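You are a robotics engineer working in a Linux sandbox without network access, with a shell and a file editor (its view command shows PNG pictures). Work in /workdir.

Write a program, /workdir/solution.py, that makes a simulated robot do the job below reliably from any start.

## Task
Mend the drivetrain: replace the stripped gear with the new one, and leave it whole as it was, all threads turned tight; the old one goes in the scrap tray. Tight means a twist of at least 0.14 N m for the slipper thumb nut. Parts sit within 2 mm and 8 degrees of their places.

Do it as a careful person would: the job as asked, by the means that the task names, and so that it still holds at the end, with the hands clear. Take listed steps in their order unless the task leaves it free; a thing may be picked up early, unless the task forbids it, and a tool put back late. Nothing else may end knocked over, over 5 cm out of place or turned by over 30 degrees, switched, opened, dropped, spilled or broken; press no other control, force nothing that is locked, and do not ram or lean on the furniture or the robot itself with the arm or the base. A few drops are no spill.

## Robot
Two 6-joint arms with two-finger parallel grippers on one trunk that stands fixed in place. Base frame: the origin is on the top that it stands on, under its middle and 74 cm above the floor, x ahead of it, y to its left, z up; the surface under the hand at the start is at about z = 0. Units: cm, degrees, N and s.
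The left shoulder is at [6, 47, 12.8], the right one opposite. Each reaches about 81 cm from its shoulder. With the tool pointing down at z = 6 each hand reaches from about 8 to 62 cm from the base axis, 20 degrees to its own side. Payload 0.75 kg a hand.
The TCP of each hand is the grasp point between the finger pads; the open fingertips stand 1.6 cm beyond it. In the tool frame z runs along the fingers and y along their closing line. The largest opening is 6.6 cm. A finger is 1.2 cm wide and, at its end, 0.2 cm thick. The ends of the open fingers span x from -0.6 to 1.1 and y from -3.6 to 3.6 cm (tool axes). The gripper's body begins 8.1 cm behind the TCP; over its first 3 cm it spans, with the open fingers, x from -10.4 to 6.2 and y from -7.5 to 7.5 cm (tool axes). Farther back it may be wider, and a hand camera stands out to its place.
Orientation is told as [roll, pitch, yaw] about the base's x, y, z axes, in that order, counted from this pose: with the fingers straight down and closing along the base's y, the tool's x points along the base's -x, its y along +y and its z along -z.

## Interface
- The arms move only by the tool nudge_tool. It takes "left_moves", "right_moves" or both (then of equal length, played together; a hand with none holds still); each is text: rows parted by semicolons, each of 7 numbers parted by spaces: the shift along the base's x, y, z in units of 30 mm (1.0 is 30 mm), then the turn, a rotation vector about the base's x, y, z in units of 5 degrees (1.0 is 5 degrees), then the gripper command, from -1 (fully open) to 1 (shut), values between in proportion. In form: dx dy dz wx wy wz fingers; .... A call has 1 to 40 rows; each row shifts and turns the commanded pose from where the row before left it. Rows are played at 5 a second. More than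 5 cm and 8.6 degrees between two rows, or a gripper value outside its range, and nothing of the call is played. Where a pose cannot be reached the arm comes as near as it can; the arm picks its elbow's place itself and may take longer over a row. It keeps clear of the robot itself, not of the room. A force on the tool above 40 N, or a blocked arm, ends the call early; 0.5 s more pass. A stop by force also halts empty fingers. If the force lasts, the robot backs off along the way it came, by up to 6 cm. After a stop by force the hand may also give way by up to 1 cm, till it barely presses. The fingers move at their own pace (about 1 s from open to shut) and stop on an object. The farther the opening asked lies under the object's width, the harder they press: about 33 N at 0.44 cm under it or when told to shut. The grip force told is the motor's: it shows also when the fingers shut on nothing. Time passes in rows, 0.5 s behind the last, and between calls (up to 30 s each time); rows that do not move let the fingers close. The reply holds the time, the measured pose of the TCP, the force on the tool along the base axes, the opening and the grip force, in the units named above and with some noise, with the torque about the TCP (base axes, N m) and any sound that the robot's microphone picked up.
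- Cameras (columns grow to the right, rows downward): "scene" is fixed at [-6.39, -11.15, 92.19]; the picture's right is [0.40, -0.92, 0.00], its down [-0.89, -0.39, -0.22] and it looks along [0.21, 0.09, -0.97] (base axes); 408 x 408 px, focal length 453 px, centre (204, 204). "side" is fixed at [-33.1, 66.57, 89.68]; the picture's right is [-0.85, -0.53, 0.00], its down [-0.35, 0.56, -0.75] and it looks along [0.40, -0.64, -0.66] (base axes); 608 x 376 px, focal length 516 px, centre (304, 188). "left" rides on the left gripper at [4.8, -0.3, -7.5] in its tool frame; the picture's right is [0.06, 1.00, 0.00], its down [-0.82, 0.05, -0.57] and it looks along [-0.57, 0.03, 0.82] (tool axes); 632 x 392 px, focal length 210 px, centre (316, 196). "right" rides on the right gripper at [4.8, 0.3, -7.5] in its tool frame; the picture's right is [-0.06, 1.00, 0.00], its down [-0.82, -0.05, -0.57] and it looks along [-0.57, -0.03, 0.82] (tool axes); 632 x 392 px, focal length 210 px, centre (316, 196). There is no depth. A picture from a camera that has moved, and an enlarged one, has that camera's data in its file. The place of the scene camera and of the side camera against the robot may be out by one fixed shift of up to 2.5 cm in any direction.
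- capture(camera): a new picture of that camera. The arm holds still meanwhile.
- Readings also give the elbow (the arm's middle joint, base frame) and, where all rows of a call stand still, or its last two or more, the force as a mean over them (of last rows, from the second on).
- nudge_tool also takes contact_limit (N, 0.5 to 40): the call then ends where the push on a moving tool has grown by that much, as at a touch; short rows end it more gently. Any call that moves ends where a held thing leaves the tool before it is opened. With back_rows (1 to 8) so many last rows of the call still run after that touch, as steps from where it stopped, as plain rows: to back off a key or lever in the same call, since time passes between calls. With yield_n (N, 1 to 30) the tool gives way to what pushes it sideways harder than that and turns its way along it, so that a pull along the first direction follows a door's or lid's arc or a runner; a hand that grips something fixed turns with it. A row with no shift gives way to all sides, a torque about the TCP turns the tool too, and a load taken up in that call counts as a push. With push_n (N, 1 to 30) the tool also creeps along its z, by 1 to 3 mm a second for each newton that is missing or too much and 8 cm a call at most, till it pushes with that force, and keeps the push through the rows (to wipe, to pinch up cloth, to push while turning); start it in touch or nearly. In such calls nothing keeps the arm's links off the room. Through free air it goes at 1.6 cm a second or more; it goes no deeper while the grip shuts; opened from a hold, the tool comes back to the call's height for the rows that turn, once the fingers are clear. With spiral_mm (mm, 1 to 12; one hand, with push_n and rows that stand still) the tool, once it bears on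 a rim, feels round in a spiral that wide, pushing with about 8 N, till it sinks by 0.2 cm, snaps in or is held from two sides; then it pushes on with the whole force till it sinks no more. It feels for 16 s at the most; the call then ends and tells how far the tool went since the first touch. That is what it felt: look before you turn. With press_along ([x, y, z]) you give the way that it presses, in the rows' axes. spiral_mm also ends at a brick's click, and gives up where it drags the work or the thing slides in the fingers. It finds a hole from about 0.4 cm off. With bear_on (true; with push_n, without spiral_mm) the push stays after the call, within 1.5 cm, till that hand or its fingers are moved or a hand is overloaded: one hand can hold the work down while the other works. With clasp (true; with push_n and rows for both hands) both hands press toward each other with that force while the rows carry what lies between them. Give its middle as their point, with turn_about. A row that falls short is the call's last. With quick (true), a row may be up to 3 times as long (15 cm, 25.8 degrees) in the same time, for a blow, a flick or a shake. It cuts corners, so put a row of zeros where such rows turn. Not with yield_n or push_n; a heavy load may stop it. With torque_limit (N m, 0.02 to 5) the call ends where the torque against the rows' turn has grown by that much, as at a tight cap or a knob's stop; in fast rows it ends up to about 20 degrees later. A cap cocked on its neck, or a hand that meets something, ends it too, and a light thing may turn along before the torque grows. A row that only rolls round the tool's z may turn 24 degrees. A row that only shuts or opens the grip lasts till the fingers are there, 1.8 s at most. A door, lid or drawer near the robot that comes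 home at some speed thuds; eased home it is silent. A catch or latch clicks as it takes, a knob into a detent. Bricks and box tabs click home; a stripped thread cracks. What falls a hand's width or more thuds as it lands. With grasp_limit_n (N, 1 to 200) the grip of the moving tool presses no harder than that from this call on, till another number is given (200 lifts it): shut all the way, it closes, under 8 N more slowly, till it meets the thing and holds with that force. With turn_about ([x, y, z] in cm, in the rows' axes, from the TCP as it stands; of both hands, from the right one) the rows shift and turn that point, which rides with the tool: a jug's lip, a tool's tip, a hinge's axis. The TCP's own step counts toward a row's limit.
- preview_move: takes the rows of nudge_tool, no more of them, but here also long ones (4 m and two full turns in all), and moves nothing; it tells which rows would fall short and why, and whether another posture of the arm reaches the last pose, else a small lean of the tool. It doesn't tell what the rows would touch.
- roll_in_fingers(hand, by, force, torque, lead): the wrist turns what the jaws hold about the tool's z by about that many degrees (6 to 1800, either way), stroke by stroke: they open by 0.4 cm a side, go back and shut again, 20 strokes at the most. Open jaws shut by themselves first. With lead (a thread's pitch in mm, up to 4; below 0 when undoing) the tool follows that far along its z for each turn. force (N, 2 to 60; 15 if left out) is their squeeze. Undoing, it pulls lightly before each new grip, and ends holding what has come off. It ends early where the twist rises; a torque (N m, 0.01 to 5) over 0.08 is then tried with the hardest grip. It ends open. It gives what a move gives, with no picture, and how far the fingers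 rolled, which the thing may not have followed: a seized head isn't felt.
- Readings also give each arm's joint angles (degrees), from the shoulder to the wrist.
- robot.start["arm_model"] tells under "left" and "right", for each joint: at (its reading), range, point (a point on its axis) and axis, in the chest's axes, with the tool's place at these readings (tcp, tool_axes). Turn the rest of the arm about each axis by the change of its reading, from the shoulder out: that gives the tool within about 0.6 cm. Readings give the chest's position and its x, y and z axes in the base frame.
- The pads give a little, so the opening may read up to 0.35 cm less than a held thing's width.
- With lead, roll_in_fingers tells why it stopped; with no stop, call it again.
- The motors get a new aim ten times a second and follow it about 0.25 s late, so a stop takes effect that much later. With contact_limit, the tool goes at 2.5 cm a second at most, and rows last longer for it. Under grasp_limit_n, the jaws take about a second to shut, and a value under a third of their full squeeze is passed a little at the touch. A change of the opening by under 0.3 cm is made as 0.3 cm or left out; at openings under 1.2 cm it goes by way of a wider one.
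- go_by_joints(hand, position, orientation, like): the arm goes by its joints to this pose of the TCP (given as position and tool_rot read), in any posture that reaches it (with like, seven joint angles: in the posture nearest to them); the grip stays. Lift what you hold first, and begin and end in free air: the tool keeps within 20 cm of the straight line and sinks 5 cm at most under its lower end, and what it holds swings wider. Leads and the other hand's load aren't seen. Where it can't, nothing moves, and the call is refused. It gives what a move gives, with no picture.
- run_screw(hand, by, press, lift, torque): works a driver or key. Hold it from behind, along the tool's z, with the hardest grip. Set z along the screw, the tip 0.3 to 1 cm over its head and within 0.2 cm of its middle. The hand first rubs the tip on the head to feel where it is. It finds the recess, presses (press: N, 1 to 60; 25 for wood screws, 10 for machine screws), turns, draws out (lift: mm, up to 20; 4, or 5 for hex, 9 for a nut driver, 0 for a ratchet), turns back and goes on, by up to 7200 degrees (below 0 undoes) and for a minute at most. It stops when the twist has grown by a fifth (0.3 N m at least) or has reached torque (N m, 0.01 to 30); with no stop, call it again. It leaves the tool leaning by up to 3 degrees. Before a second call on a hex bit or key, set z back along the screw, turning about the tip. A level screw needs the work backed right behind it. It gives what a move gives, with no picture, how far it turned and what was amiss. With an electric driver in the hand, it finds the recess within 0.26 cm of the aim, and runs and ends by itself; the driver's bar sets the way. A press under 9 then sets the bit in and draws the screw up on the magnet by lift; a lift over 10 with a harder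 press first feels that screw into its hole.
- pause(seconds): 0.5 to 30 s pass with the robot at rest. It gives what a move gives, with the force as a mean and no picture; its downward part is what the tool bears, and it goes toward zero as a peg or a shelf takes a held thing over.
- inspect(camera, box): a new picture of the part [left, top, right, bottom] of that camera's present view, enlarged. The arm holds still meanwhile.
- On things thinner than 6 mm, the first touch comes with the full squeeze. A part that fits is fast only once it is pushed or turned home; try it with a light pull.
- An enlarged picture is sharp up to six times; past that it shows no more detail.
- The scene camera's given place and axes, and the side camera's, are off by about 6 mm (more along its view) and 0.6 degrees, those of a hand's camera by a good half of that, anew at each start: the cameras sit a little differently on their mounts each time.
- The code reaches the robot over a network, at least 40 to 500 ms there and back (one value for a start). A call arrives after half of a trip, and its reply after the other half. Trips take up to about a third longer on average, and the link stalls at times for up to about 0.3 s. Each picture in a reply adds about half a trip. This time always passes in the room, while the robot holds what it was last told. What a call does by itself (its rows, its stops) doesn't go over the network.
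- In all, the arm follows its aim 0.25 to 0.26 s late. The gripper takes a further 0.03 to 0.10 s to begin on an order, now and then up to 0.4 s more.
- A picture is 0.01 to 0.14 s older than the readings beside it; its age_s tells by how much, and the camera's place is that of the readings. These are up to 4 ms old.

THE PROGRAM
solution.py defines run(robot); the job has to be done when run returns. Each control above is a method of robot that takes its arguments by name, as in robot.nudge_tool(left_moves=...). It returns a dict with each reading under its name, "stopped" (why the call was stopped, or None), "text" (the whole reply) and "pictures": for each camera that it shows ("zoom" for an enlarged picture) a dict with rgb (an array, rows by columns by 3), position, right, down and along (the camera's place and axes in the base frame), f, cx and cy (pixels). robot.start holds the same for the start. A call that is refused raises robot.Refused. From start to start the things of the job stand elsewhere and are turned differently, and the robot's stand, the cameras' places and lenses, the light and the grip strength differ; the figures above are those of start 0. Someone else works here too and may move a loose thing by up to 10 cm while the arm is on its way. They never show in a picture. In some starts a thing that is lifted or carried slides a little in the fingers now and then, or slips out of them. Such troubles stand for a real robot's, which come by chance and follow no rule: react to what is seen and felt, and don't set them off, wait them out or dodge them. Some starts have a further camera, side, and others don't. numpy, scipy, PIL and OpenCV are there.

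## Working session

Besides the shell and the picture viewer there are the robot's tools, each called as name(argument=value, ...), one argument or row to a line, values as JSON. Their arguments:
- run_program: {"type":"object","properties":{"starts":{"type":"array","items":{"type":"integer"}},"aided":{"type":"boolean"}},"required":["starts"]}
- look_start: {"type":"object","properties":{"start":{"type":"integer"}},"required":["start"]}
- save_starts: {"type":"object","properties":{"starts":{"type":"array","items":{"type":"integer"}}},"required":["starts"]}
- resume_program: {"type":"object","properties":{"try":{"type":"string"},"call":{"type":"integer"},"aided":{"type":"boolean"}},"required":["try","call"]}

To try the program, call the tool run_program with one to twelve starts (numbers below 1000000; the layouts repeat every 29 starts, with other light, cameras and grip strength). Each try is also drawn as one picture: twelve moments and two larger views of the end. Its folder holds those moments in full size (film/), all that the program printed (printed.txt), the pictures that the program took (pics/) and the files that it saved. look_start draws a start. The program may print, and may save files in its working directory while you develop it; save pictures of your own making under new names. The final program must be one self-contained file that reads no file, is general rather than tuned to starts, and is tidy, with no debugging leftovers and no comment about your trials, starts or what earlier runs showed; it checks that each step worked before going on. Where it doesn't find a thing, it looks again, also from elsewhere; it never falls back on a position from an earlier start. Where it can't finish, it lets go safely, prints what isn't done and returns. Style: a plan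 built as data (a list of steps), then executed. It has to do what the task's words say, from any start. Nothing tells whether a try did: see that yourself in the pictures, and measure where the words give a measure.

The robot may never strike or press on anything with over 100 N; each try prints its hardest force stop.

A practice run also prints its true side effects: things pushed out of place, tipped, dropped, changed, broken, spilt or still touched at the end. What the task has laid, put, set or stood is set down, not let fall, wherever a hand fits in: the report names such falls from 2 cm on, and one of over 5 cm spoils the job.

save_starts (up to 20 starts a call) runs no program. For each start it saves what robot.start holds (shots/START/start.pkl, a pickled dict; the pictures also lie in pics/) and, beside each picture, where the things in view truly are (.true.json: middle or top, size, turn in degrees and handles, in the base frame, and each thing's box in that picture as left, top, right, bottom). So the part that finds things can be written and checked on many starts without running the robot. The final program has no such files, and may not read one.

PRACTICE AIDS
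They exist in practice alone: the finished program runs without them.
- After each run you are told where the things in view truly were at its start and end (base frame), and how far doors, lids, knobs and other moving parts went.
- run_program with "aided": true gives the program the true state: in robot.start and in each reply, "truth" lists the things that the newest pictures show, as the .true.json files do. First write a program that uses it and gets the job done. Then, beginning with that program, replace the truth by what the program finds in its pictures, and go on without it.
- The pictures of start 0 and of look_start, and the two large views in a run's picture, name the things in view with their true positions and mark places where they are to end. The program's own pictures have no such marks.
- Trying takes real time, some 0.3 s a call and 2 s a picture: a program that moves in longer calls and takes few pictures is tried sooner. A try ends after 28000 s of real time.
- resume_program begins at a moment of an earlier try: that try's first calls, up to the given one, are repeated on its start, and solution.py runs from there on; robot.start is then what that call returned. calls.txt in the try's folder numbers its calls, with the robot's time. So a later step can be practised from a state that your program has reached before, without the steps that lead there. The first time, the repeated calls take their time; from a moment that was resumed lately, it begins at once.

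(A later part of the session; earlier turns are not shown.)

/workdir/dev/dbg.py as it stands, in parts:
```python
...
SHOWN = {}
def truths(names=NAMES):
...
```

View /workdir/runs/047_start6003/film.png

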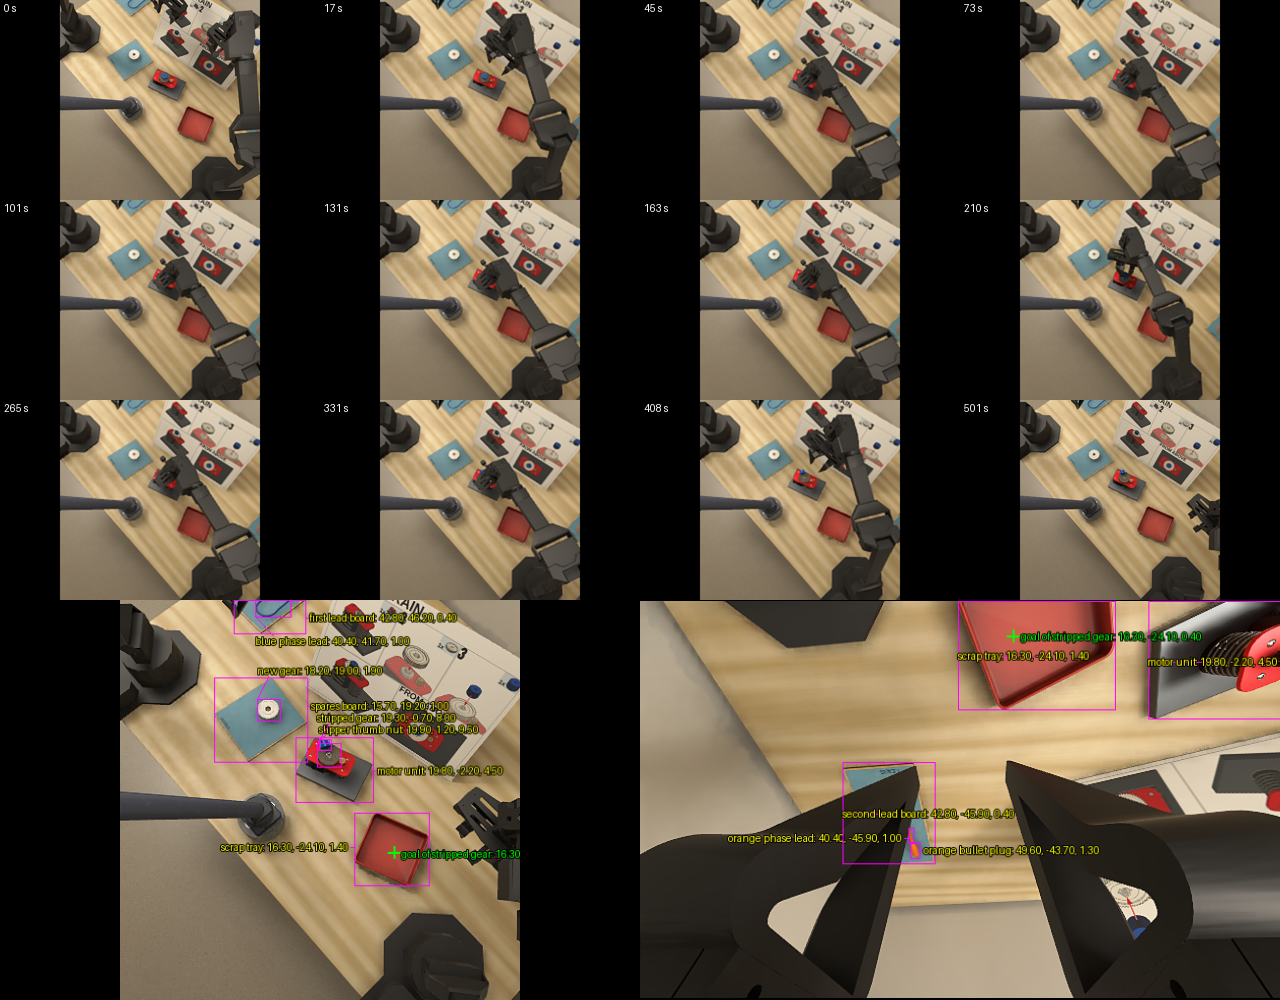

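```bash
cd /workdir && ls runs/047_start6003 runs/047_start6003/pics | head -40; ls runs/047_start6003/pics | wc -l; cut -c1-170 runs/047_start6003/calls.txt | sed -n 1,30p; cat dev/e.py; cat dev/build.sh; ls dev
```

```text
runs/047_start6003:
calls.txt
film
film.png
pics
printed.txt
solution.py

runs/047_start6003/pics:
000_left.json
000_left.png
000_right.json
000_right.png
000_scene.json
000_scene.png
000_side.json
000_side.png
002_left.json
002_left.png
005_left.json
005_left.png
007_right.json
007_right.png
010_right.json
010_right.png
011_scene.json
011_scene.png
014_right.json
014_right.png
016_right.json
016_right.png
018_right.json
018_right.png
022_zoom.json
022_zoom.png
025_zoom.json
025_zoom.png
034_zoom.json
034_zoom.png
042_zoom.json
254
1 2.1 s nudge_tool
2 2.5 s capture
3 5.2 s nudge_tool
4 5.5 s capture
5 8.2 s nudge_tool
6 8.6 s capture
7 11.1 s nudge_tool
8 11.5 s capture
9 12.2 s capture
10 15.7 s nudge_tool
11 16.8 s nudge_tool
12 17.2 s capture
13 19.2 s capture
14 21.4 s nudge_tool
15 21.8 s capture
16 24.2 s nudge_tool
17 27.8 s nudge_tool
18 28.2 s inspect
19 30.5 s nudge_tool
20 30.9 s inspect
21 32.4 s nudge_tool
22 33.5 s nudge_tool
23 35.2 s nudge_tool
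24 39.5 s nudge_tool
25 41.0 s nudge_tool
26 45.3 s nudge_tool
27 45.7 s inspect
28 47.2 s nudge_tool
29 48.9 s nudge_tool
30 53.2 s nudge_tool
def run(robot):
    instrument(); VERBOSE[0] = 2
    steps(Repair(Spy(robot)))
#!/bin/bash
# build.sh [experiment.py]: library + debug helpers + experiment -> solution.py ; also dev/lib.py
cd /workdir
cat src/[1-8]*.py dev/dbg.py > dev/lib.py
if [ -n "$1" ]; then cat dev/lib.py "$1" > solution.py; fi
ba1.py
ba2.py
base0.py
build.sh
c1.py
c2.py
c3.py
c4.py
common.py
dbg.py
ds.py
e.py
e1.py
e2.py
e3.py
f1.py
f2.py
ik.py
j1.py
l1.py
l2.py
l3.py
lay.py
lib.py
m.png
mont.py
p1.py
p2.py
plot.py
q.py
q10.py
q2.py
q3.py
q4.py
q5.py
q6.py
q7.py
q8.py
q9.py
s1.py
scenes0.png
scenes1.png
sl.py
sum.sh
t1.py
t2.py
t3.py
t4.py
t5.py
t6.py
tab.py
trk0.py
vis0.py
```

```bash
cd /workdir && cat dev/dbg.py; cat dev/mont.py; ls runs/047_start6003/pics | grep png | tr '\n' ' '
```

```text
import pickle, sys, time, traceback
np.set_printoptions(suppress=True, linewidth=200, precision=3)
_N = [0]; CALLS = [0]; VERBOSE = [1]; LAST = {}
def truth(reply, name):
    return next((t for t in reply.get('truth', []) if t['name'] == name), None)
def keep(view, tag, **extra):
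    _N[0] += 1
    d = dict(rgb=view.rgb.astype(np.uint8), f=view.f, cx=view.centre[0], cy=view.centre[1], camera=view.camera, blockers=view.blockers, **extra)
    pickle.dump(d, open('v%03d_%s.pkl' % (_N[0], tag), 'wb'))
    cv2.imwrite('v%03d_%s.jpg' % (_N[0], tag), d['rgb'][..., ::-1])
    return view
def unkeep(path):
    d = pickle.load(open(path, 'rb')); v = View(d, d['camera'], d['blockers']); v.extra = d; return v
def overlay(view, shape, frame, k=1.5, im=None):
    im = cv2.resize(view.rgb.astype(np.uint8), None, fx=k, fy=k, interpolation=cv2.INTER_CUBIC) if im is None else im
    m = match_outline(view, shape, frame, 3.0)
    if m:
        pts, edges, nor, met = m; uv = view.project(apply(frame, pts)); e = ((uv - edges) * nor).sum(1)
        for u, o, r in zip(uv, met, e):
            cv2.circle(im, tuple(np.clip(u * k, -9999, 9999).astype(int).tolist()), 1, (0, 255, 0) if o and abs(r) < 1.2 else (255, 255, 0) if o else (255, 0, 255), -1)
    return im
def show(f): return '%s lean %s yaw %.1f' % (f[:3, 3].round(2), (-turn_vector(levelling(f))[:2]).round(1), yaw_of(f))
NAMES = ['motor unit', 'slipper thumb nut', 'stripped gear', 'new gear']
SHOWN = {}
def truths(names=NAMES):
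    out = []
    for n in names:
        t = truth(LAST, n)
        if t:
            s = '%s%s y%.0f t%s' % (n[:3], t['centre'], t['yaw'], t['tilt'])
            if SHOWN.get(n) != s: out.append(s)
            SHOWN[n] = s
    return ' '.join(out)
class Spy:
    def __init__(self, robot): self._r, self.start, self.Refused = robot, robot.start, robot.Refused
    def __getattr__(self, name):
        def call(**k):
            r = getattr(self._r, name)(**k); CALLS[0] += 1; LAST.update(r)
            if r.get('stopped') or r.get('sound') or 'out of reach' in r.get('text', '') or 'sound' in r.get('text', ''):
                print('  !! c%d' % CALLS[0], r.get('stopped'), r.get('sound'), [l[:200] for l in r['text'].split('\n') if 'reach' in l or 'sound' in l])
            return r
        return call
def stamp(): return 'c%d t%.0f' % (CALLS[0], LAST.get('time_s', 0))
def brief(h, tag=''):
    r = h.reply
    print(stamp(), tag, h.side[0], h.place, 'yaw %.1f lean %.1f J1 %.1f' % (h.yaw, h.lean, h.joints[0]), 'F', np.round(r[h.side + '_ft_force']), 'Mz', r[h.side + '_moment'][2], 'gap', h.gap, truths())
def wrap(cls, name, after):
    old = getattr(cls, name)
    def new(self, *a, **k):
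        c0 = CALLS[0]; out = old(self, *a, **k); after(self, a, k, out, CALLS[0] - c0); return out
    setattr(cls, name, new)
def instrument():
    global refine, detect
    wrap(Hand, 'look', lambda h, a, k, v, n: keep(v, h.side[0] + ('z' if a else 'w'), tool=h.pose, truth=LAST.get('truth'), gap=h.gap))
    wrap(Hand, 'go', lambda h, a, k, ok, n: (n and VERBOSE[0]) and print('   go', h.side[0], a[0][:3, 3].round(1), 'in', a[1] if len(a) > 1 else 1, 'n', n, '' if ok else 'FAILED', h.error_to(a[0]).round(2)))
    wrap(Hand, 'set_gap', lambda h, a, k, o, n: VERBOSE[0] > 1 and brief(h, 'gap'))
    wrap(Bench, 'see', lambda b, a, k, o, n: print('  see v%03d' % _N[0], a[0].side[0], a[1].name, ('WIDE ' if n > 1 else '') + (show(b.at[a[1].name]) + ' share %.2f %d' % LAST['fit'][1:] if o else 'NONE'), 'tilt', turn_vector(a[0].tilt)[:2].round(1)))
    wrap(Bench, 'check_load', lambda b, a, k, o, n: print('  load v%03d' % _N[0] if o else '  LOAD NOT SEEN v%03d' % _N[0], a[0].load.thing.name, held(a[0]), 'share %.2f %d' % LAST['fit'][1:], 'gap', a[0].gap, truths()))
    wrap(Bench, 'grasp', lambda b, a, k, o, n: print('  grasp', a[1].name, held(a[0]), 'gap', a[0].gap))
    wrap(Hand, 'sink', lambda h, a, k, o, n: brief(h, 'sank %s in %d' % (o, n)))
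    wrap(Hand, 'rise', lambda h, a, k, o, n: VERBOSE[0] and brief(h, 'rise %.2f' % a[0]))
    wrap(Hand, 'advance', lambda h, a, k, o, n: VERBOSE[0] > 1 and sys._getframe(2).f_code.co_name == 'sink' and brief(h, 'step %.2f' % a[0][2]))
    wrap(Hand, 'twist', lambda h, a, k, o, n: VERBOSE[0] and brief(h, 'twist %.0f' % a[0]))
    wrap(Repair, 'nut_comes_away', lambda b, a, k, o, n: print('  COMES AWAY', o, 'undone %.2f' % b.undone))
    wrap(Repair, 'plan_stroke', lambda b, a, k, o, n: print('  stroke', tuple(o)))
    wrap(Bench, 'easiest', lambda b, a, k, o, n: sys._getframe(2).f_code.co_name == 'grip_on' and print('  grip', o.place.round(1), round(o.yaw), round(o.lean), 'ease %.2f' % b.ease(a[0], o, *a[2:])))
    wrap(Bench, 'seen_on', lambda b, a, k, o, n: print('  SEEN', a[1].name, 'on', a[2].name, o))
    def turned(b, a, k, o, n):
        f = sys._getframe(2)
        if f.f_code.co_name == 'tighten_nut' and f.f_locals['usual'] is not None:
            L = f.f_locals; e = b.right.reply['right_moment'][2] - np.polyval(L['usual'], a[0])
            if L['near'] or e > 0.08 or L['strain'] > 0: print('T %.2f %.0f %.2f %.2f' % (b.undone, a[0], e, L['strain']), b.right.gap)
    wrap(Repair, 'turn_nut', turned)
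    old_refine, old_detect = refine, detect
    def refine(*a, **k):
        f = old_refine(*a, **k)
        if f: LAST['fit'] = f
        return f
    def detect(*a, **k):
        f = old_detect(*a, **k)
        if f: LAST['fit'] = f
        return f
def save(job, tag):
    d = {k: v for k, v in job.__dict__.items() if k not in ('left', 'right', 'robot', 'hands')}
    d['stroke'] = job.stroke and tuple(job.stroke)
    for h in (job.left, job.right):
        d[h.side] = {k: v for k, v in h.__dict__.items() if k not in ('robot', 'load')}
        d[h.side]['load'] = h.load and (h.load.thing.name, h.load.seat)
    pickle.dump(dict(job=d, calls=CALLS[0], n=_N[0]), open(tag + '.state', 'wb')); print('=====', tag, stamp(), truths())
def load(robot, path):
    d = pickle.load(open(path, 'rb')); CALLS[0] = d['calls']; job = Repair.__new__(Repair); spy = Spy(robot)
    for k, v in d['job'].items():
        if k in ('left', 'right'):
            h = Hand.__new__(Hand); h.__dict__.update(v); h.robot = spy
            if h.load: h.load = Load({t.name: t for t in (NUT, NEW_GEAR, OLD_GEAR)}[h.load[0]], h.load[1])
            v = h
        setattr(job, k, Stroke(*v) if k == 'stroke' and v else v)
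    job.robot = spy; job.hands = job.left, job.right
    return job
def held(h): return show(pose(turn([0, 0, -h.yaw])) @ shifted(h.pose @ h.load.seat, -h.place))

def steps(job, first=0, last=99):
    try:
        for step in PLAN[first:last]:
            if not carry_out(job, step):
                print('GAVE UP', step.aim); save(job, 'trouble'); attempt(job, Repair.empty_hands); attempt(job, Repair.clear_hands); break
            save(job, step.action.__name__)
            if step.action.__name__ == 'survey': print('LEAFLET', show(job.at['leaflet']) if 'leaflet' in job.at else None)
    except Exception: traceback.print_exc(file=sys.stdout)
    print(' ' * 2600)
def cut(s): return s
def resume(robot, path, call):
    job = load(robot, path); CALLS[0] = call; LAST.update(robot.start)
    for h in (job.left, job.right): h.read(robot.start)
    return job
import sys
from PIL import Image, ImageDraw
def mont(out,files,cols=2,scale=1.0,label=True):
    ims=[Image.open(f).convert('RGB') for f in files]
    if scale!=1: ims=[i.resize((int(i.width*scale),int(i.height*scale)),Image.LANCZOS) for i in ims]
    w=max(i.width for i in ims);h=max(i.height for i in ims)
    rows=(len(ims)+cols-1)//cols
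    M=Image.new('RGB',(w*cols,h*rows))
    for k,i in enumerate(ims):
        if label: ImageDraw.Draw(i).text((2,2),'/'.join(files[k].split('/')[-3:]),fill=(255,255,0))
        M.paste(i,(k%cols*w,k//cols*h))
    M.save(out)
if __name__=='__main__':
    mont(sys.argv[1],sys.argv[4:],int(sys.argv[2]),float(sys.argv[3]))
000_left.png 000_right.png 000_scene.png 000_side.png 002_left.png 005_left.png 007_right.png 010_right.png 011_scene.png 014_right.png 016_right.png 018_right.png 022_zoom.png 025_zoom.png 034_zoom.png 042_zoom.png 050_zoom.png 058_zoom.png 066_zoom.png 074_zoom.png 081_zoom.png 089_zoom.png 098_zoom.png 106_zoom.png 113_zoom.png 120_zoom.png 127_zoom.png 134_zoom.png 143_zoom.png 153_zoom.png 163_zoom.png 172_zoom.png 181_zoom.png 187_zoom.png 188_zoom.png 189_right.png 191_zoom.png 192_right.png 193_zoom.png 194_zoom.png 195_zoom.png 196_zoom.png 197_right.png 198_zoom.png 199_zoom.png 200_right.png 201_zoom.png 206_zoom.png 207_right.png 208_zoom.png 210_zoom.png 211_right.png 213_zoom.png 214_right.png 215_zoom.png 218_zoom.png 219_right.png 220_zoom.png 222_zoom.png 223_right.png 224_zoom.png 226_zoom.png 227_right.png 229_zoom.png 230_right.png 231_zoom.png 232_zoom.png 233_right.png 234_zoom.png 238_zoom.png 239_right.png 240_zoom.png 242_zoom.png 243_right.png 244_zoom.png 248_zoom.png 249_right.png 252_zoom.png 253_right.png 254_zoom.png 257_zoom.png 258_right.png 260_zoom.png 261_right.png 262_zoom.png 264_zoom.png 265_right.png 266_zoom.png 268_zoom.png 269_right.png 270_zoom.png 274_zoom.png 275_right.png 277_zoom.png 278_right.png 279_zoom.png 281_zoom.png 282_right.png 284_zoom.png 285_right.png 286_zoom.png 287_zoom.png 288_right.png 289_zoom.png 293_zoom.png 294_right.png 296_zoom.png 297_right.png 298_zoom.png 300_zoom.png 301_right.png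 303_zoom.png 304_right.png 305_zoom.png 307_zoom.png 308_right.png 310_zoom.png 311_right.png 312_zoom.png 315_zoom.png 316_right.png 318_zoom.png 319_right.png 320_zoom.png 322_zoom.png 323_right.png 324_zoom.png 
```

```bash
cd /workdir && dev/build.sh dev/e.py && python3 -m py_compile solution.py && echo ok
```

```text
ok
```

run_program(
  starts=[6003,6002,6001],
  aided=true,
)

```text
start 6003: the program ran to its end; ended at 927 s after 527 calls; force stops 0; side effects: none; picture: runs/048_start6003/film.png
truly, at the start (base frame, cm): motor unit middle [19.8, -2.2, 4.5], turned -69.0 degrees; new gear middle [18.2, 19.0, 1.9], turned -96.0 degrees; slipper thumb nut middle [19.3, -0.7, 9.2], turned -69.0 degrees; stripped gear middle [19.3, -0.7, 8.0], turned -69.0 degrees; scrap top [16.3, -24.1, 0.4], turned -67.0 degrees; leaflet middle [43.0, 0.1, 13.3], turned -78.0 degrees; spares board middle [15.7, 19.2, 1.0], turned -96.0 degrees; scrap tray middle [16.3, -24.1, 1.4], turned -67.0 degrees; blue phase lead middle [40.4, 41.7, 1.0]; first lead board middle [42.8, 46.2, 0.4], turned -90.0 degrees; orange phase lead middle [40.4, -45.9, 1.0]; orange bullet plug middle [49.6, -43.7, 1.3], turned -90.0 degrees; second lead board middle [42.8, -45.9, 0.4], turned -90.0 degrees; yellow phase lead middle [40.3, 50.7, 1.0]
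truly, at the end (base frame, cm): motor unit middle [19.8, -2.3, 4.5], turned -69.0 degrees; new gear middle [19.2, -0.8, 8.0], turned -69.0 degrees; slipper thumb nut middle [19.3, -0.8, 9.2], turned -9.0 degrees; stripped gear middle [15.8, -24.7, 0.9], turned -62.0 degrees; scrap top [16.1, -24.9, 0.4], turned -67.0 degrees; scrap tray middle [16.1, -24.9, 1.4], turned -67.0 degrees; spares board middle [15.7, 19.3, 1.0], turned -96.0 degrees; blue phase lead middle [40.4, 41.7, 1.0]; orange phase lead middle [40.4, -45.9, 1.0]; second lead board middle [42.8, -45.9, 0.4], turned -90.0 degrees; first lead board middle [42.8, 46.2, 0.4], turned -90.0 degrees; yellow phase lead middle [40.3, 50.7, 1.0]; orange bullet plug middle [49.6, -43.7, 1.3], turned -90.0 degrees; orange bullet plug middle [49.6, -48.1, 1.3], turned -90.0 degrees; leaflet middle [43.0, 0.1, 13.3], turned -78.0 degrees

start 6002: the program ran to its end; ended at 835 s after 509 calls; force stops 0; side effects: none; picture: runs/048_start6002/film.png
truly, at the start (base frame, cm): motor unit middle [19.5, -5.8, 4.5], turned -59.0 degrees; new gear middle [17.1, 14.5, 1.9], turned -94.0 degrees; slipper thumb nut middle [18.6, -4.5, 9.2], turned -59.0 degrees; stripped gear middle [18.6, -4.5, 8.0], turned -59.0 degrees; scrap top [15.6, -27.0, 0.4], turned -77.0 degrees; leaflet middle [42.0, -8.2, 13.3], turned -97.0 degrees; spares board middle [14.6, 14.7, 1.0], turned -94.0 degrees; scrap tray middle [15.6, -27.0, 1.4], turned -77.0 degrees; orange phase lead middle [40.4, -50.9, 1.0]; blue phase lead middle [40.4, 36.7, 1.0]; second lead board middle [42.8, -50.9, 0.4], turned -90.0 degrees
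truly, at the end (base frame, cm): motor unit middle [19.5, -5.8, 4.5], turned -59.0 degrees; new gear middle [18.7, -4.4, 8.0], turned -59.0 degrees; slipper thumb nut middle [18.6, -4.5, 9.2], turned -32.0 degrees; stripped gear middle [15.3, -26.9, 0.9], turned -44.0 degrees; scrap top [15.6, -26.7, 0.4], turned -77.0 degrees; scrap tray middle [15.6, -26.7, 1.4], turned -77.0 degrees; blue phase lead middle [40.4, 36.7, 1.0]; spares board middle [14.6, 14.8, 1.0], turned -94.0 degrees; yellow phase lead middle [40.3, 45.7, 1.0]; first lead board middle [42.8, 41.2, 0.4], turned -90.0 degrees; leaflet middle [42.0, -8.2, 13.3], turned -97.0 degrees; orange phase lead middle [40.4, -50.9, 1.0]; blue bullet plug middle [49.5, 38.9, 1.3], turned -90.0 degrees; second lead board middle [42.8, -50.9, 0.4], turned -90.0 degrees; orange bullet plug middle [49.6, -53.1, 1.3], turned -90.0 degrees

start 6001: the program ran to its end; ended at 736 s after 515 calls; force stops 0; side effects: none; picture: runs/048_start6001/film.png
truly, at the start (base frame, cm): motor unit middle [18.0, -6.0, 4.5], turned -76.0 degrees; new gear middle [15.4, 22.0, 1.9], turned -66.0 degrees; slipper thumb nut middle [17.6, -4.5, 9.2], turned -76.0 degrees; stripped gear middle [17.6, -4.5, 8.0], turned -76.0 degrees; scrap top [16.2, -23.4, 0.4], turned -84.0 degrees; leaflet middle [43.9, -2.3, 13.3], turned -74.0 degrees; scrap tray middle [16.2, -23.4, 1.4], turned -84.0 degrees; orange phase lead middle [40.3, -45.9, 1.0]; spares board middle [13.1, 21.0, 1.0], turned -66.0 degrees; second lead board middle [42.8, -45.9, 0.4], turned -90.0 degrees; orange bullet plug middle [49.5, -43.7, 1.3], turned -90.0 degrees; orange bullet plug middle [49.5, -48.1, 1.3], turned -90.0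 degrees; blue phase lead middle [40.4, 41.7, 1.0]; blue bullet plug middle [49.5, 39.5, 1.3], turned -90.0 degrees; blue bullet plug middle [49.5, 43.9, 1.3], turned -90.0 degrees; first lead board middle [42.8, 46.2, 0.4], turned -90.0 degrees
truly, at the end (base frame, cm): motor unit middle [18.0, -6.1, 4.5], turned -76.0 degrees; new gear middle [17.6, -4.5, 8.0], turned -16.0 degrees; slipper thumb nut middle [17.6, -4.5, 9.2], turned -45.0 degrees; stripped gear middle [15.9, -23.8, 0.9], turned -23.0 degrees; scrap top [16.2, -23.9, 0.4], turned -84.0 degrees; scrap tray middle [16.2, -23.9, 1.4], turned -84.0 degrees; spares board middle [13.1, 21.0, 1.0], turned -66.0 degrees; blue phase lead middle [40.4, 41.7, 1.0]; orange phase lead middle [40.3, -45.9, 1.0]; second lead board middle [42.8, -45.9, 0.4], turned -90.0 degrees; first lead board middle [42.8, 46.2, 0.4], turned -90.0 degrees; yellow phase lead middle [40.3, 50.7, 1.0]; blue bullet plug middle [49.5, 39.5, 1.3], turned -90.0 degrees; orange bullet plug middle [49.5, -43.7, 1.3], turned -90.0 degrees; blue bullet plug middle [49.5, 43.9, 1.3], turned -90.0 degrees; orange bullet plug middle [49.5, -48.1, 1.3], turned -90.0 degrees
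```

```bash
cd /workdir && P=runs/047_start6003/pics; python3 dev/mont.py dev/m.png 3 0.66 $P/163_zoom.png $P/172_zoom.png $P/181_zoom.png $P/187_zoom.png $P/188_zoom.png $P/189_right.png $P/191_zoom.png $P/193_zoom.png $P/196_zoom.png $P/199_zoom.png $P/201_zoom.png $P/208_zoom.png; sed -n 130,190p runs/047_start6003/calls.txt | tr '\n' ';'
```

```text
130 285.6 s nudge_tool;131 286.0 s inspect;132 287.8 s nudge_tool;133 289.9 s nudge_tool;134 294.2 s nudge_tool;135 295.5 s nudge_tool;136 298.7 s nudge_tool;137 300.6 s nudge_tool;138 304.8 s nudge_tool;139 305.1 s inspect;140 306.8 s nudge_tool;141 309.1 s nudge_tool;142 313.2 s nudge_tool;143 314.6 s nudge_tool;144 318.6 s nudge_tool;145 320.3 s nudge_tool;146 324.4 s nudge_tool;147 324.8 s inspect;148 326.6 s nudge_tool;149 329.1 s nudge_tool;150 330.9 s nudge_tool;151 333.1 s nudge_tool;152 333.4 s inspect;153 334.2 s inspect;154 334.8 s capture;155 338.9 s nudge_tool;156 339.3 s inspect;157 339.9 s capture;158 340.9 s inspect;159 341.6 s inspect;160 342.3 s inspect;161 343.1 s inspect;162 343.8 s capture;163 344.7 s inspect;164 345.4 s inspect;165 346.1 s capture;166 347.0 s inspect;167 348.7 s nudge_tool;168 351.9 s nudge_tool;169 353.2 s nudge_tool;170 353.6 s inspect;171 354.2 s capture;172 355.1 s inspect;173 358.1 s nudge_tool;174 358.5 s inspect;175 359.2 s capture;176 361.7 s nudge_tool;177 362.1 s inspect;178 362.8 s capture;179 363.7 s inspect;180 367.3 s nudge_tool;181 367.7 s inspect;182 368.3 s capture;183 369.2 s inspect;184 371.4 s nudge_tool;185 371.9 s inspect;186 372.5 s capture;187 373.5 s inspect;188 377.3 s nudge_tool;189 377.7 s inspect;190 378.4 s capture;
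```

View /workdir/dev/m.png

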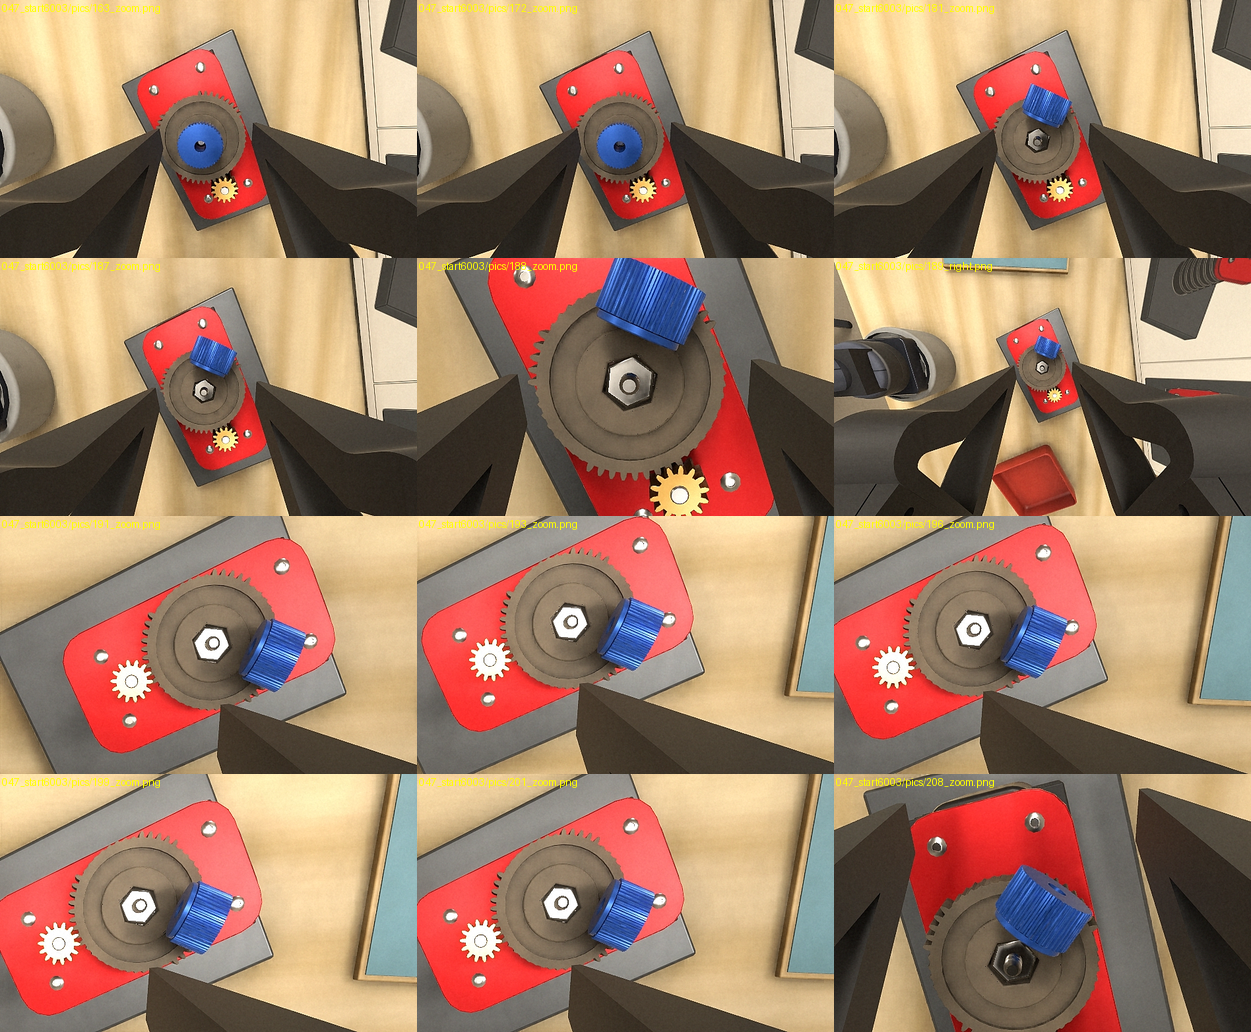

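```bash
cd /workdir && grep -n -B14 -A3 "COMES AWAY" runs/048_start6003/printed.txt | cut -c1-220 | sed -n 1,90p
cat > dev/peek.py <<'EOF'
def run(robot):
    r = robot.start
    def say(r):
        LAST.update(r); SHOWN.clear()
        print(r['time_s'], r['right_position'], r['right_tool_rot'], 'gap', r['right_finger_gap'], 'grip', r['right_grasp_force'], 'F', r['right_ft_force'], truths())
    print(r['text'][:600])
    r2 = robot.capture(camera='right'); LAST.update(r2); SHOWN.clear(); print(truths())
    say(robot.pause(seconds=1))
    r2 = robot.inspect(camera='right', box=[230, 130, 400, 260]); LAST.update(r2); SHOWN.clear(); print(truths())
    cv2.imwrite('peek.png', np.asarray(r2['pictures']['zoom']['rgb'])[..., ::-1])
EOF
dev/build.sh dev/peek.py
```

```text
116-c116 t243 gap r [18.794 -0.344  9.976] yaw -90.1 lean 20.0 J1 71.3 F [ 4. 10. -0.] Mz 0.09 gap 2.08 sli[19.3, -0.7, 9.6] y127 t0
117-  grasp nut [ 0.02 -0.11 -0.66] lean [ 0. -0.] yaw 20.5 gap 2.08
118-c117 t247 twist 120 r [18.458 -0.352  9.678] yaw 30.4 lean 20.0 J1 68.8 F [-10. -29.   1.] Mz -0.13 gap 1.99 sli[19.3, -0.7, 9.6] y-125 t0
119-c118 t249 gap r [18.594 -0.094  9.794] yaw 30.2 lean 22.5 J1 68.8 F [ -7. -17.  -2.] Mz 0.1 gap 4.0 
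120-c119 t253 twist -120 r [19.103 -0.372 10.17 ] yaw -90.4 lean 19.0 J1 71.2 F [ 6. 14. -0.] Mz 0.02 gap 4.0 str[19.3, -0.7, 8.0] y-77 t0
121-  see v020 r motor unit [18.7  -0.34  0.44] lean [-0. -0.] yaw -69.6 share 0.99 158 tilt [-1.9 -0.8]
122-   go r [18.7 -0.7 11.1] in 0.15 n 1  [-0.14 -0.01  0.06  0.28 -0.13  0.43]
123-c122 t257 gap r [18.801 -0.362 10.067] yaw -90.4 lean 20.1 J1 71.4 F [3. 9. 0.] Mz 0.02 gap 2.07 sli[19.3, -0.7, 9.6] y-124 t0
124-  grasp nut [-0.02 -0.1  -0.72] lean [-0. -0.] yaw 20.9 gap 2.07
125-c123 t262 twist 120 r [18.714 -0.21   9.823] yaw 30.0 lean 20.1 J1 68.6 F [ -7. -20.   1.] Mz -0.08 gap 1.99 sli[19.3, -0.7, 9.6] y4 t0
126-c124 t263 gap r [18.714 -0.2    9.823] yaw 30.0 lean 20.1 J1 68.6 F [ -8. -22.   0.] Mz -0.02 gap 2.06 sli[19.3, -0.7, 9.6] y5 t0
127-  !! c125 stopped in row 9 (right hand): the held thing left the tool; the commanded pose is now the measured one None []
128-c125 t266 rise 2.00 r [18.75   0.161 11.638] yaw 29.8 lean 20.1 J1 68.7 F [ -4. -11.  -4.] Mz -0.09 gap 0.0 sli[19.3, -0.7, 9.6] y7 t0
129-c126 t268 gap r [18.75   0.151 11.658] yaw 29.8 lean 21.7 J1 68.7 F [ -3. -10.  -4.] Mz -0.08 gap 4.0 
130:  COMES AWAY False undone 5.34
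131-c127 t272 twist -120 r [19.064 -0.113 11.929] yaw -90.2 lean 18.9 J1 71.4 F [ 6. 15.  1.] Mz 0.01 gap 4.0 
132-  see v021 r motor unit [18.64 -0.37  0.44] lean [-0. -0.] yaw -69.4 share 0.99 176 tilt [-1.9 -0.9]
133-   go r [18.6 -0.7 11.1] in 0.15 n 2  [ 0.09  0.04  0.02  0.02  0.02 -0.03]
134-c131 t277 gap r [18.802 -0.487 10.049] yaw -90.5 lean 20.4 J1 71.3 F [ 4.  7. -0.] Mz -0.04 gap 2.08 
135-  grasp nut [-0.12 -0.16 -0.68] lean [-0. -0.] yaw 21.1 gap 2.08
136-c132 t282 twist 121 r [18.724 -0.197  9.792] yaw 30.3 lean 20.4 J1 68.5 F [ -8. -21.   1.] Mz -0.08 gap 2.1 sli[19.3, -0.7, 9.6] y128 t0
137-c133 t283 gap r [18.726 -0.19   9.782] yaw 30.6 lean 20.4 J1 68.6 F [ -7. -19.   0.] Mz -0.08 gap 2.15 sli[19.3, -0.7, 9.6] y129 t0
138-  !! c134 stopped in row 10 (right hand): the held thing left the tool; the commanded pose is now the measured one None []
139-c134 t287 rise 2.00 r [18.392  0.007 11.444] yaw 30.5 lean 20.4 J1 68.9 F [-4. -9. -3.] Mz -0.06 gap 0.0 sli[19.3, -0.7, 9.6] y131 t0
140-c135 t289 gap r [18.39  -0.024 11.465] yaw 30.5 lean 22.6 J1 68.9 F [-3. -9. -2.] Mz -0.08 gap 4.0 
141:  COMES AWAY False undone 5.67
142-c136 t293 twist -121 r [18.592 -0.138 11.715] yaw -90.2 lean 19.8 J1 71.8 F [ 6. 14.  0.] Mz 0.01 gap 4.0 
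143-  see v022 r motor unit [18.66 -0.37  0.46] lean [0. 0.] yaw -69.5 share 1.00 175 tilt [-1.9 -0.8]
144-   go r [18.7 -0.7 11.1] in 0.15 n 4  [-0.05 -0.08 -0.09 -0.38 -0.1   0.03]
145-c142 t300 gap r [18.803 -0.422 10.117] yaw -90.2 lean 20.1 J1 71.4 F [ 3. 10.  0.] Mz 0.05 gap 2.1 sli[19.3, -0.7, 9.6] y130 t0
146-  grasp nut [-0.05 -0.15 -0.7 ] lean [ 0. -0.] yaw 20.7 gap 2.1
147-c143 t305 twist 120 r [18.643 -0.228  9.893] yaw 30.2 lean 20.1 J1 68.6 F [ -8. -22.  -0.] Mz -0.09 gap 2.11 sli[19.3, -0.7, 9.7] y-112 t0
148-c144 t306 gap r [18.652 -0.224  9.884] yaw 30.3 lean 20.1 J1 68.6 F [ -8. -21.  -1.] Mz -0.07 gap 2.17 
149-  !! c145 stopped in row 9 (right hand): the held thing left the tool; the commanded pose is now the measured one None []
150-c145 t309 rise 2.00 r [18.744 -0.093 11.474] yaw 30.0 lean 20.1 J1 68.6 F [ -4. -10.  -4.] Mz -0.05 gap 0.18 
151-c146 t311 gap r [18.755 -0.105 11.474] yaw 30.1 lean 22.5 J1 68.6 F [1. 1. 1.] Mz 0.05 gap 4.0 
152:  COMES AWAY False undone 6.01
153-c147 t316 twist -120 r [19.064 -0.42  11.714] yaw -90.1 lean 19.7 J1 70.9 F [ 5. 14.  0.] Mz 0.01 gap 4.0 
154-  see v023 r motor unit [18.67 -0.36  0.46] lean [0. 0.] yaw -69.5 share 0.99 178 tilt [-2.  -0.8]
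155-   go r [18.7 -0.7 11.1] in 0.15 n 1  [-0.13 -0.07 -0.14  0.34 -0.01  0.07]
156-c150 t320 gap r [18.788 -0.266 10.095] yaw -90.0 lean 19.9 J1 71.4 F [-0. -1.  4.] Mz -0.03 gap 1.96 
157-  grasp nut [ 0.09 -0.12 -0.66] lean [ 0. -0.] yaw 20.5 gap 1.96
158-c151 t324 twist 120 r [18.562 -0.27   9.913] yaw 29.6 lean 19.9 J1 68.7 F [ -9. -24.  -1.] Mz -0.08 gap 1.96 sli[19.3, -0.7, 9.7] y6 t3
159-c152 t325 gap r [18.592 -0.258  9.905] yaw 29.9 lean 19.9 J1 68.7 F [ -9. -26.  -3.] Mz -0.08 gap 2.02 sli[19.3, -0.7, 9.7] y8 t3
160-c153 t328 rise 2.00 r [18.658  0.151 12.079] yaw 29.9 lean 19.9 J1 68.7 F [-4. -9. -6.] Mz -0.06 gap 2.02 sli[19.4, -0.3, 11.9] y8 t2
161-c154 t330 gap r [18.698  0.185 12.158] yaw 29.7 lean 19.9 J1 68.7 F [-1. -2. -3.] Mz -0.02 gap 1.96 sli[19.4, -0.2, 12.0] y8 t2
162:  COMES AWAY True undone 6.34
163-  load v024 nut [-0.03 -0.02 -0.62] lean [-0.   1.9] yaw 20.3 share 1.00 61 gap 1.96 
164-===== unscrew_nut c155 t330 
165-  stroke (20, -90, 30)
--
317-  load v075 nut [ 0.14 -0.02 -0.65] lean [0.2 0.1] yaw 20.3 share 1.00 60 gap 1.96 sli[19.3, -0.7, 10.2] y6 t1
318-  see v076 r motor unit [18.6  -0.28  0.26] lean [ 0. -0.] yaw -69.1 share 1.00 134 tilt [-3.7 -2. ]
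319-c331 t563 step -0.15 r [18.523 -0.29  10.489] yaw 29.0 lean 20.5 J1 68.1 F [2. 6. 3.] Mz 0.07 gap 1.96 
320-c332 t564 step -0.15 r [18.501 -0.291 10.469] yaw 29.0 lean 20.5 J1 68.1 F [3. 6. 4.] Mz 0.05 gap 1.96 
321-c333 t565 step -0.15 r [18.404 -0.367 10.303] yaw 29.0 lean 20.5 J1 68.1 F [-4. -8. -0.] Mz -0.05 gap 1.96 sli[19.2, -0.7, 10.0] y6 t1
322-c334 t566 step -0.15 r [18.465 -0.365  9.934] yaw 29.1 lean 20.5 J1 68.2 F [-3. -7. -1.] Mz 0.05 gap 1.96 sli[19.3, -0.7, 9.7] y6 t0
323-c335 t567 step -0.15 r [18.469 -0.356  9.951] yaw 28.5 lean 20.5 J1 68.2 F [ 8. 23.  2.] Mz 0.11 gap 1.96 
324-c336 t568 step -0.15 r [18.47  -0.352  9.93 ] yaw 28.9 lean 20.5 J1 68.2 F [2. 7. 8.] Mz 0.01 gap 1.96 
325-c337 t569 sank True in 7 r [18.47  -0.353  9.93 ] yaw 29.0 lean 20.5 J1 68.1 F [-0. -1.  4.] Mz -0.1 gap 1.96 sli[19.3, -0.7, 9.7] y7 t0
326-c338 t573 twist -119 r [18.819 -0.183 10.1  ] yaw -90.0 lean 20.5 J1 71.3 F [ 8. 22. -3.] Mz 0.06 gap 1.96 sli[19.3, -0.7, 9.7] y-112 t0
327-c339 t575 gap r [18.807 -0.246 10.089] yaw -90.1 lean 20.5 J1 71.5 F [ 6. 18. -2.] Mz -0.05 gap 2.01 
328-  !! c340 stopped in row 8 (right hand): the held thing left the tool; the commanded pose is now the measured one None []
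329-c340 t578 rise 2.00 r [18.693 -0.661 11.964] yaw -90.0 lean 20.5 J1 71.4 F [-0. -2. -1.] Mz -0.05 gap 0.0 new[19.2, -0.8, 8.0] y-69 t0
330-c341 t580 gap r [18.693 -0.661 11.964] yaw -90.0 lean 18.0 J1 71.4 F [-1.  0.  0.] Mz -0.06 gap 4.0 
331:  COMES AWAY False undone 5.92
332-  see v077 r motor unit [18.68 -0.38  0.45] lean [0. 0.] yaw -69.4 share 1.00 179 tilt [-2.  -0.8]
333-  see v078 r nut [18.68 -0.39  9.43] lean [-0.4 -0.2] yaw -69.2 share 1.00 63 tilt [-2.  -0.8]
334-  SEEN nut on motor unit [0.012 0.001 8.977]
```

resume_program(
  try="047_start6003",
  call=143,
  aided=true,
)

```text
start 6003: the program ran to its end; ended at 318 s after 3 calls; force stops 0; side effects: sp nut is still touched; picture: runs/049_start6003/film.png
truly, at the start (base frame, cm): motor unit middle [19.8, -2.2, 4.5], turned -69.0 degrees; new gear middle [18.2, 19.0, 1.9], turned -96.0 degrees; slipper thumb nut middle [19.3, -0.7, 9.2], turned -69.0 degrees; stripped gear middle [19.3, -0.7, 8.0], turned -69.0 degrees; scrap top [16.3, -24.1, 0.4], turned -67.0 degrees; leaflet middle [43.0, 0.1, 13.3], turned -78.0 degrees; spares board middle [15.7, 19.2, 1.0], turned -96.0 degrees; scrap tray middle [16.3, -24.1, 1.4], turned -67.0 degrees; blue phase lead middle [40.4, 41.7, 1.0]; first lead board middle [42.8, 46.2, 0.4], turned -90.0 degrees; orange phase lead middle [40.4, -45.9, 1.0]; orange bullet plug middle [49.6, -43.7, 1.3], turned -90.0 degrees; second lead board middle [42.8, -45.9, 0.4], turned -90.0 degrees; yellow phase lead middle [40.3, 50.7, 1.0]
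truly, at the end (base frame, cm): motor unit middle [19.8, -2.2, 4.5], turned -69.0 degrees; new gear middle [18.2, 19.0, 1.9], turned -96.0 degrees; slipper thumb nut middle [19.3, -0.7, 9.7], turned 28.0 degrees; stripped gear middle [19.3, -0.7, 8.0], turned -77.0 degrees; scrap top [16.3, -24.1, 0.4], turned -67.0 degrees; spares board middle [15.7, 19.2, 1.0], turned -96.0 degrees; leaflet middle [43.0, 0.1, 13.3], turned -78.0 degrees; scrap tray middle [16.3, -24.1, 1.4], turned -67.0 degrees; blue phase lead middle [40.4, 41.7, 1.0]; first lead board middle [42.8, 46.2, 0.4], turned -90.0 degrees; yellow phase lead middle [40.3, 50.7, 1.0]
time_s: 314.6
left_position: [22.01, 32.44, 23.08]
left_tool_rot: [0.1, -0.5, 0.1]
left_ft_force: [-0.4, 0.5, -0.9]
left_mean force: [0.16, -0.02, 0.01]
left_moment: [0.0, 0.02, -0.03]
left_finger_gap: 6.6
left_grasp_force: 0.3
left_joint angles: [42.7, -27.2, 0.0, 115.6, -0.4, 91.4, 42.7]
left_elbow: [-0.19, 52.71, 42.21]
right_position: [18.97, -0.01, 10.81]
right_tool_rot: [1.3, 21.9, 30.2]
right_ft_force: [-8.5, -23.5, -0.2]
right_mean force: [-8.57, -23.68, 0.32]
right_moment: [0.21, 0.06, -0.07]
right_finger_gap: 2.16
right_grasp_force: 5.6
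right_joint angles: [68.7, 40.9, 0.0, 53.4, 14.
mot[19.8, -2.2, 4.5] y-69 t0 sli[19.3, -0.7, 9.7] y24 t2 str[19.3, -0.7, 8.0] y-77 t0 new[18.2, 19.0, 1.9] y-96 t0
317.1 [19.07, 0.04, 10.77] [1.2, 21.7, 30.2] gap 2.19 grip 4.3 F [-7.8, -22.9, 0.0] mot[19.8, -2.2, 4.5] y-69 t0 sli[19.3, -0.7, 9.7] y27 t2 str[19.3, -0.7, 8.0] y-77 t0 new[18.2, 19.0, 1.9] y-96 t0
mot[19.8, -2.2, 4.5] y-69 t0 sli[19.3, -0.7, 9.7] y28 t2 str[19.3, -0.7, 8.0] y-77 t0 new[18.2, 19.0, 1.9] y-96 t0
```

resume_program(
  try="047_start6003",
  call=144,
  aided=true,
)

```text
start 6003: the program ran to its end; ended at 322 s after 3 calls; force stops 0; side effects: none; picture: runs/050_start6003/film.png
truly, at the start (base frame, cm): motor unit middle [19.8, -2.2, 4.5], turned -69.0 degrees; new gear middle [18.2, 19.0, 1.9], turned -96.0 degrees; slipper thumb nut middle [19.3, -0.7, 9.2], turned -69.0 degrees; stripped gear middle [19.3, -0.7, 8.0], turned -69.0 degrees; scrap top [16.3, -24.1, 0.4], turned -67.0 degrees; leaflet middle [43.0, 0.1, 13.3], turned -78.0 degrees; spares board middle [15.7, 19.2, 1.0], turned -96.0 degrees; scrap tray middle [16.3, -24.1, 1.4], turned -67.0 degrees; blue phase lead middle [40.4, 41.7, 1.0]; first lead board middle [42.8, 46.2, 0.4], turned -90.0 degrees; orange phase lead middle [40.4, -45.9, 1.0]; orange bullet plug middle [49.6, -43.7, 1.3], turned -90.0 degrees; second lead board middle [42.8, -45.9, 0.4], turned -90.0 degrees; yellow phase lead middle [40.3, 50.7, 1.0]
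truly, at the end (base frame, cm): motor unit middle [19.8, -2.2, 4.5], turned -69.0 degrees; new gear middle [18.2, 19.0, 1.9], turned -96.0 degrees; slipper thumb nut middle [19.8, 1.2, 9.5], turned -27.0 degrees; stripped gear middle [19.3, -0.7, 8.0], turned -76.0 degrees; scrap top [16.3, -24.1, 0.4], turned -67.0 degrees; leaflet middle [43.0, 0.1, 13.3], turned -78.0 degrees; spares board middle [15.7, 19.2, 1.0], turned -96.0 degrees; scrap tray middle [16.3, -24.1, 1.4], turned -67.0 degrees; blue phase lead middle [40.4, 41.7, 1.0]; first lead board middle [42.8, 46.2, 0.4], turned -90.0 degrees; yellow phase lead middle [40.3, 50.7, 1.0]; blue bullet plug middle [49.5, 39.5, 1.3], turned -90.0 degrees; blue bullet plug middle [49.5, 43.9, 1.3], turned -90.0 degrees; yellow bullet plug middle [49.5, 48.5, 1.3], turned -90.0 degrees; yellow bullet plug middle [49.5, 52.9, 1.3], turned -90.0 degrees
time_s: 318.6
left_position: [22.01, 32.44, 23.08]
left_tool_rot: [0.1, -0.5, 0.1]
left_ft_force: [-0.4, 0.5, -0.9]
left_moment: [0.02, 0.0, 0.0]
left_finger_gap: 6.6
left_grasp_force: 0.0
left_joint angles: [42.7, -27.2, 0.0, 115.6, -0.4, 91.4, 42.7]
left_elbow: [-0.19, 52.69, 42.16]
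right_position: [19.11, 0.35, 13.18]
right_tool_rot: [1.8, 21.4, 30.3]
right_ft_force: [-3.0, -7.8, -2.4]
right_moment: [0.16, -0.08, -0.04]
right_finger_gap: 0.0
right_grasp_force: 0.1
right_joint angles: [68.7, 41.0, 0.0, 48.5, 15.1, 105.9, 40.8]
right_elbow: [14.79, -24.48, 31.5]
right joints allow a turn abou
mot[19.8, -2.2, 4.5] y-69 t0 sli[19.8, 1.2, 9.5] y-27 t90 str[19.3, -0.7, 8.0] y-76 t0 new[18.2, 19.0, 1.9] y-96 t0
321.1 [19.13, 0.38, 13.14] [1.8, 21.3, 30.3] gap 0.0 grip 11.3 F [-1.6, -4.9, -1.6] mot[19.8, -2.2, 4.5] y-69 t0 sli[19.8, 1.2, 9.5] y-27 t90 str[19.3, -0.7, 8.0] y-76 t0 new[18.2, 19.0, 1.9] y-96 t0
mot[19.8, -2.2, 4.5] y-69 t0 sli[19.8, 1.2, 9.5] y-27 t90 str[19.3, -0.7, 8.0] y-76 t0 new[18.2, 19.0, 1.9] y-96 t0
```

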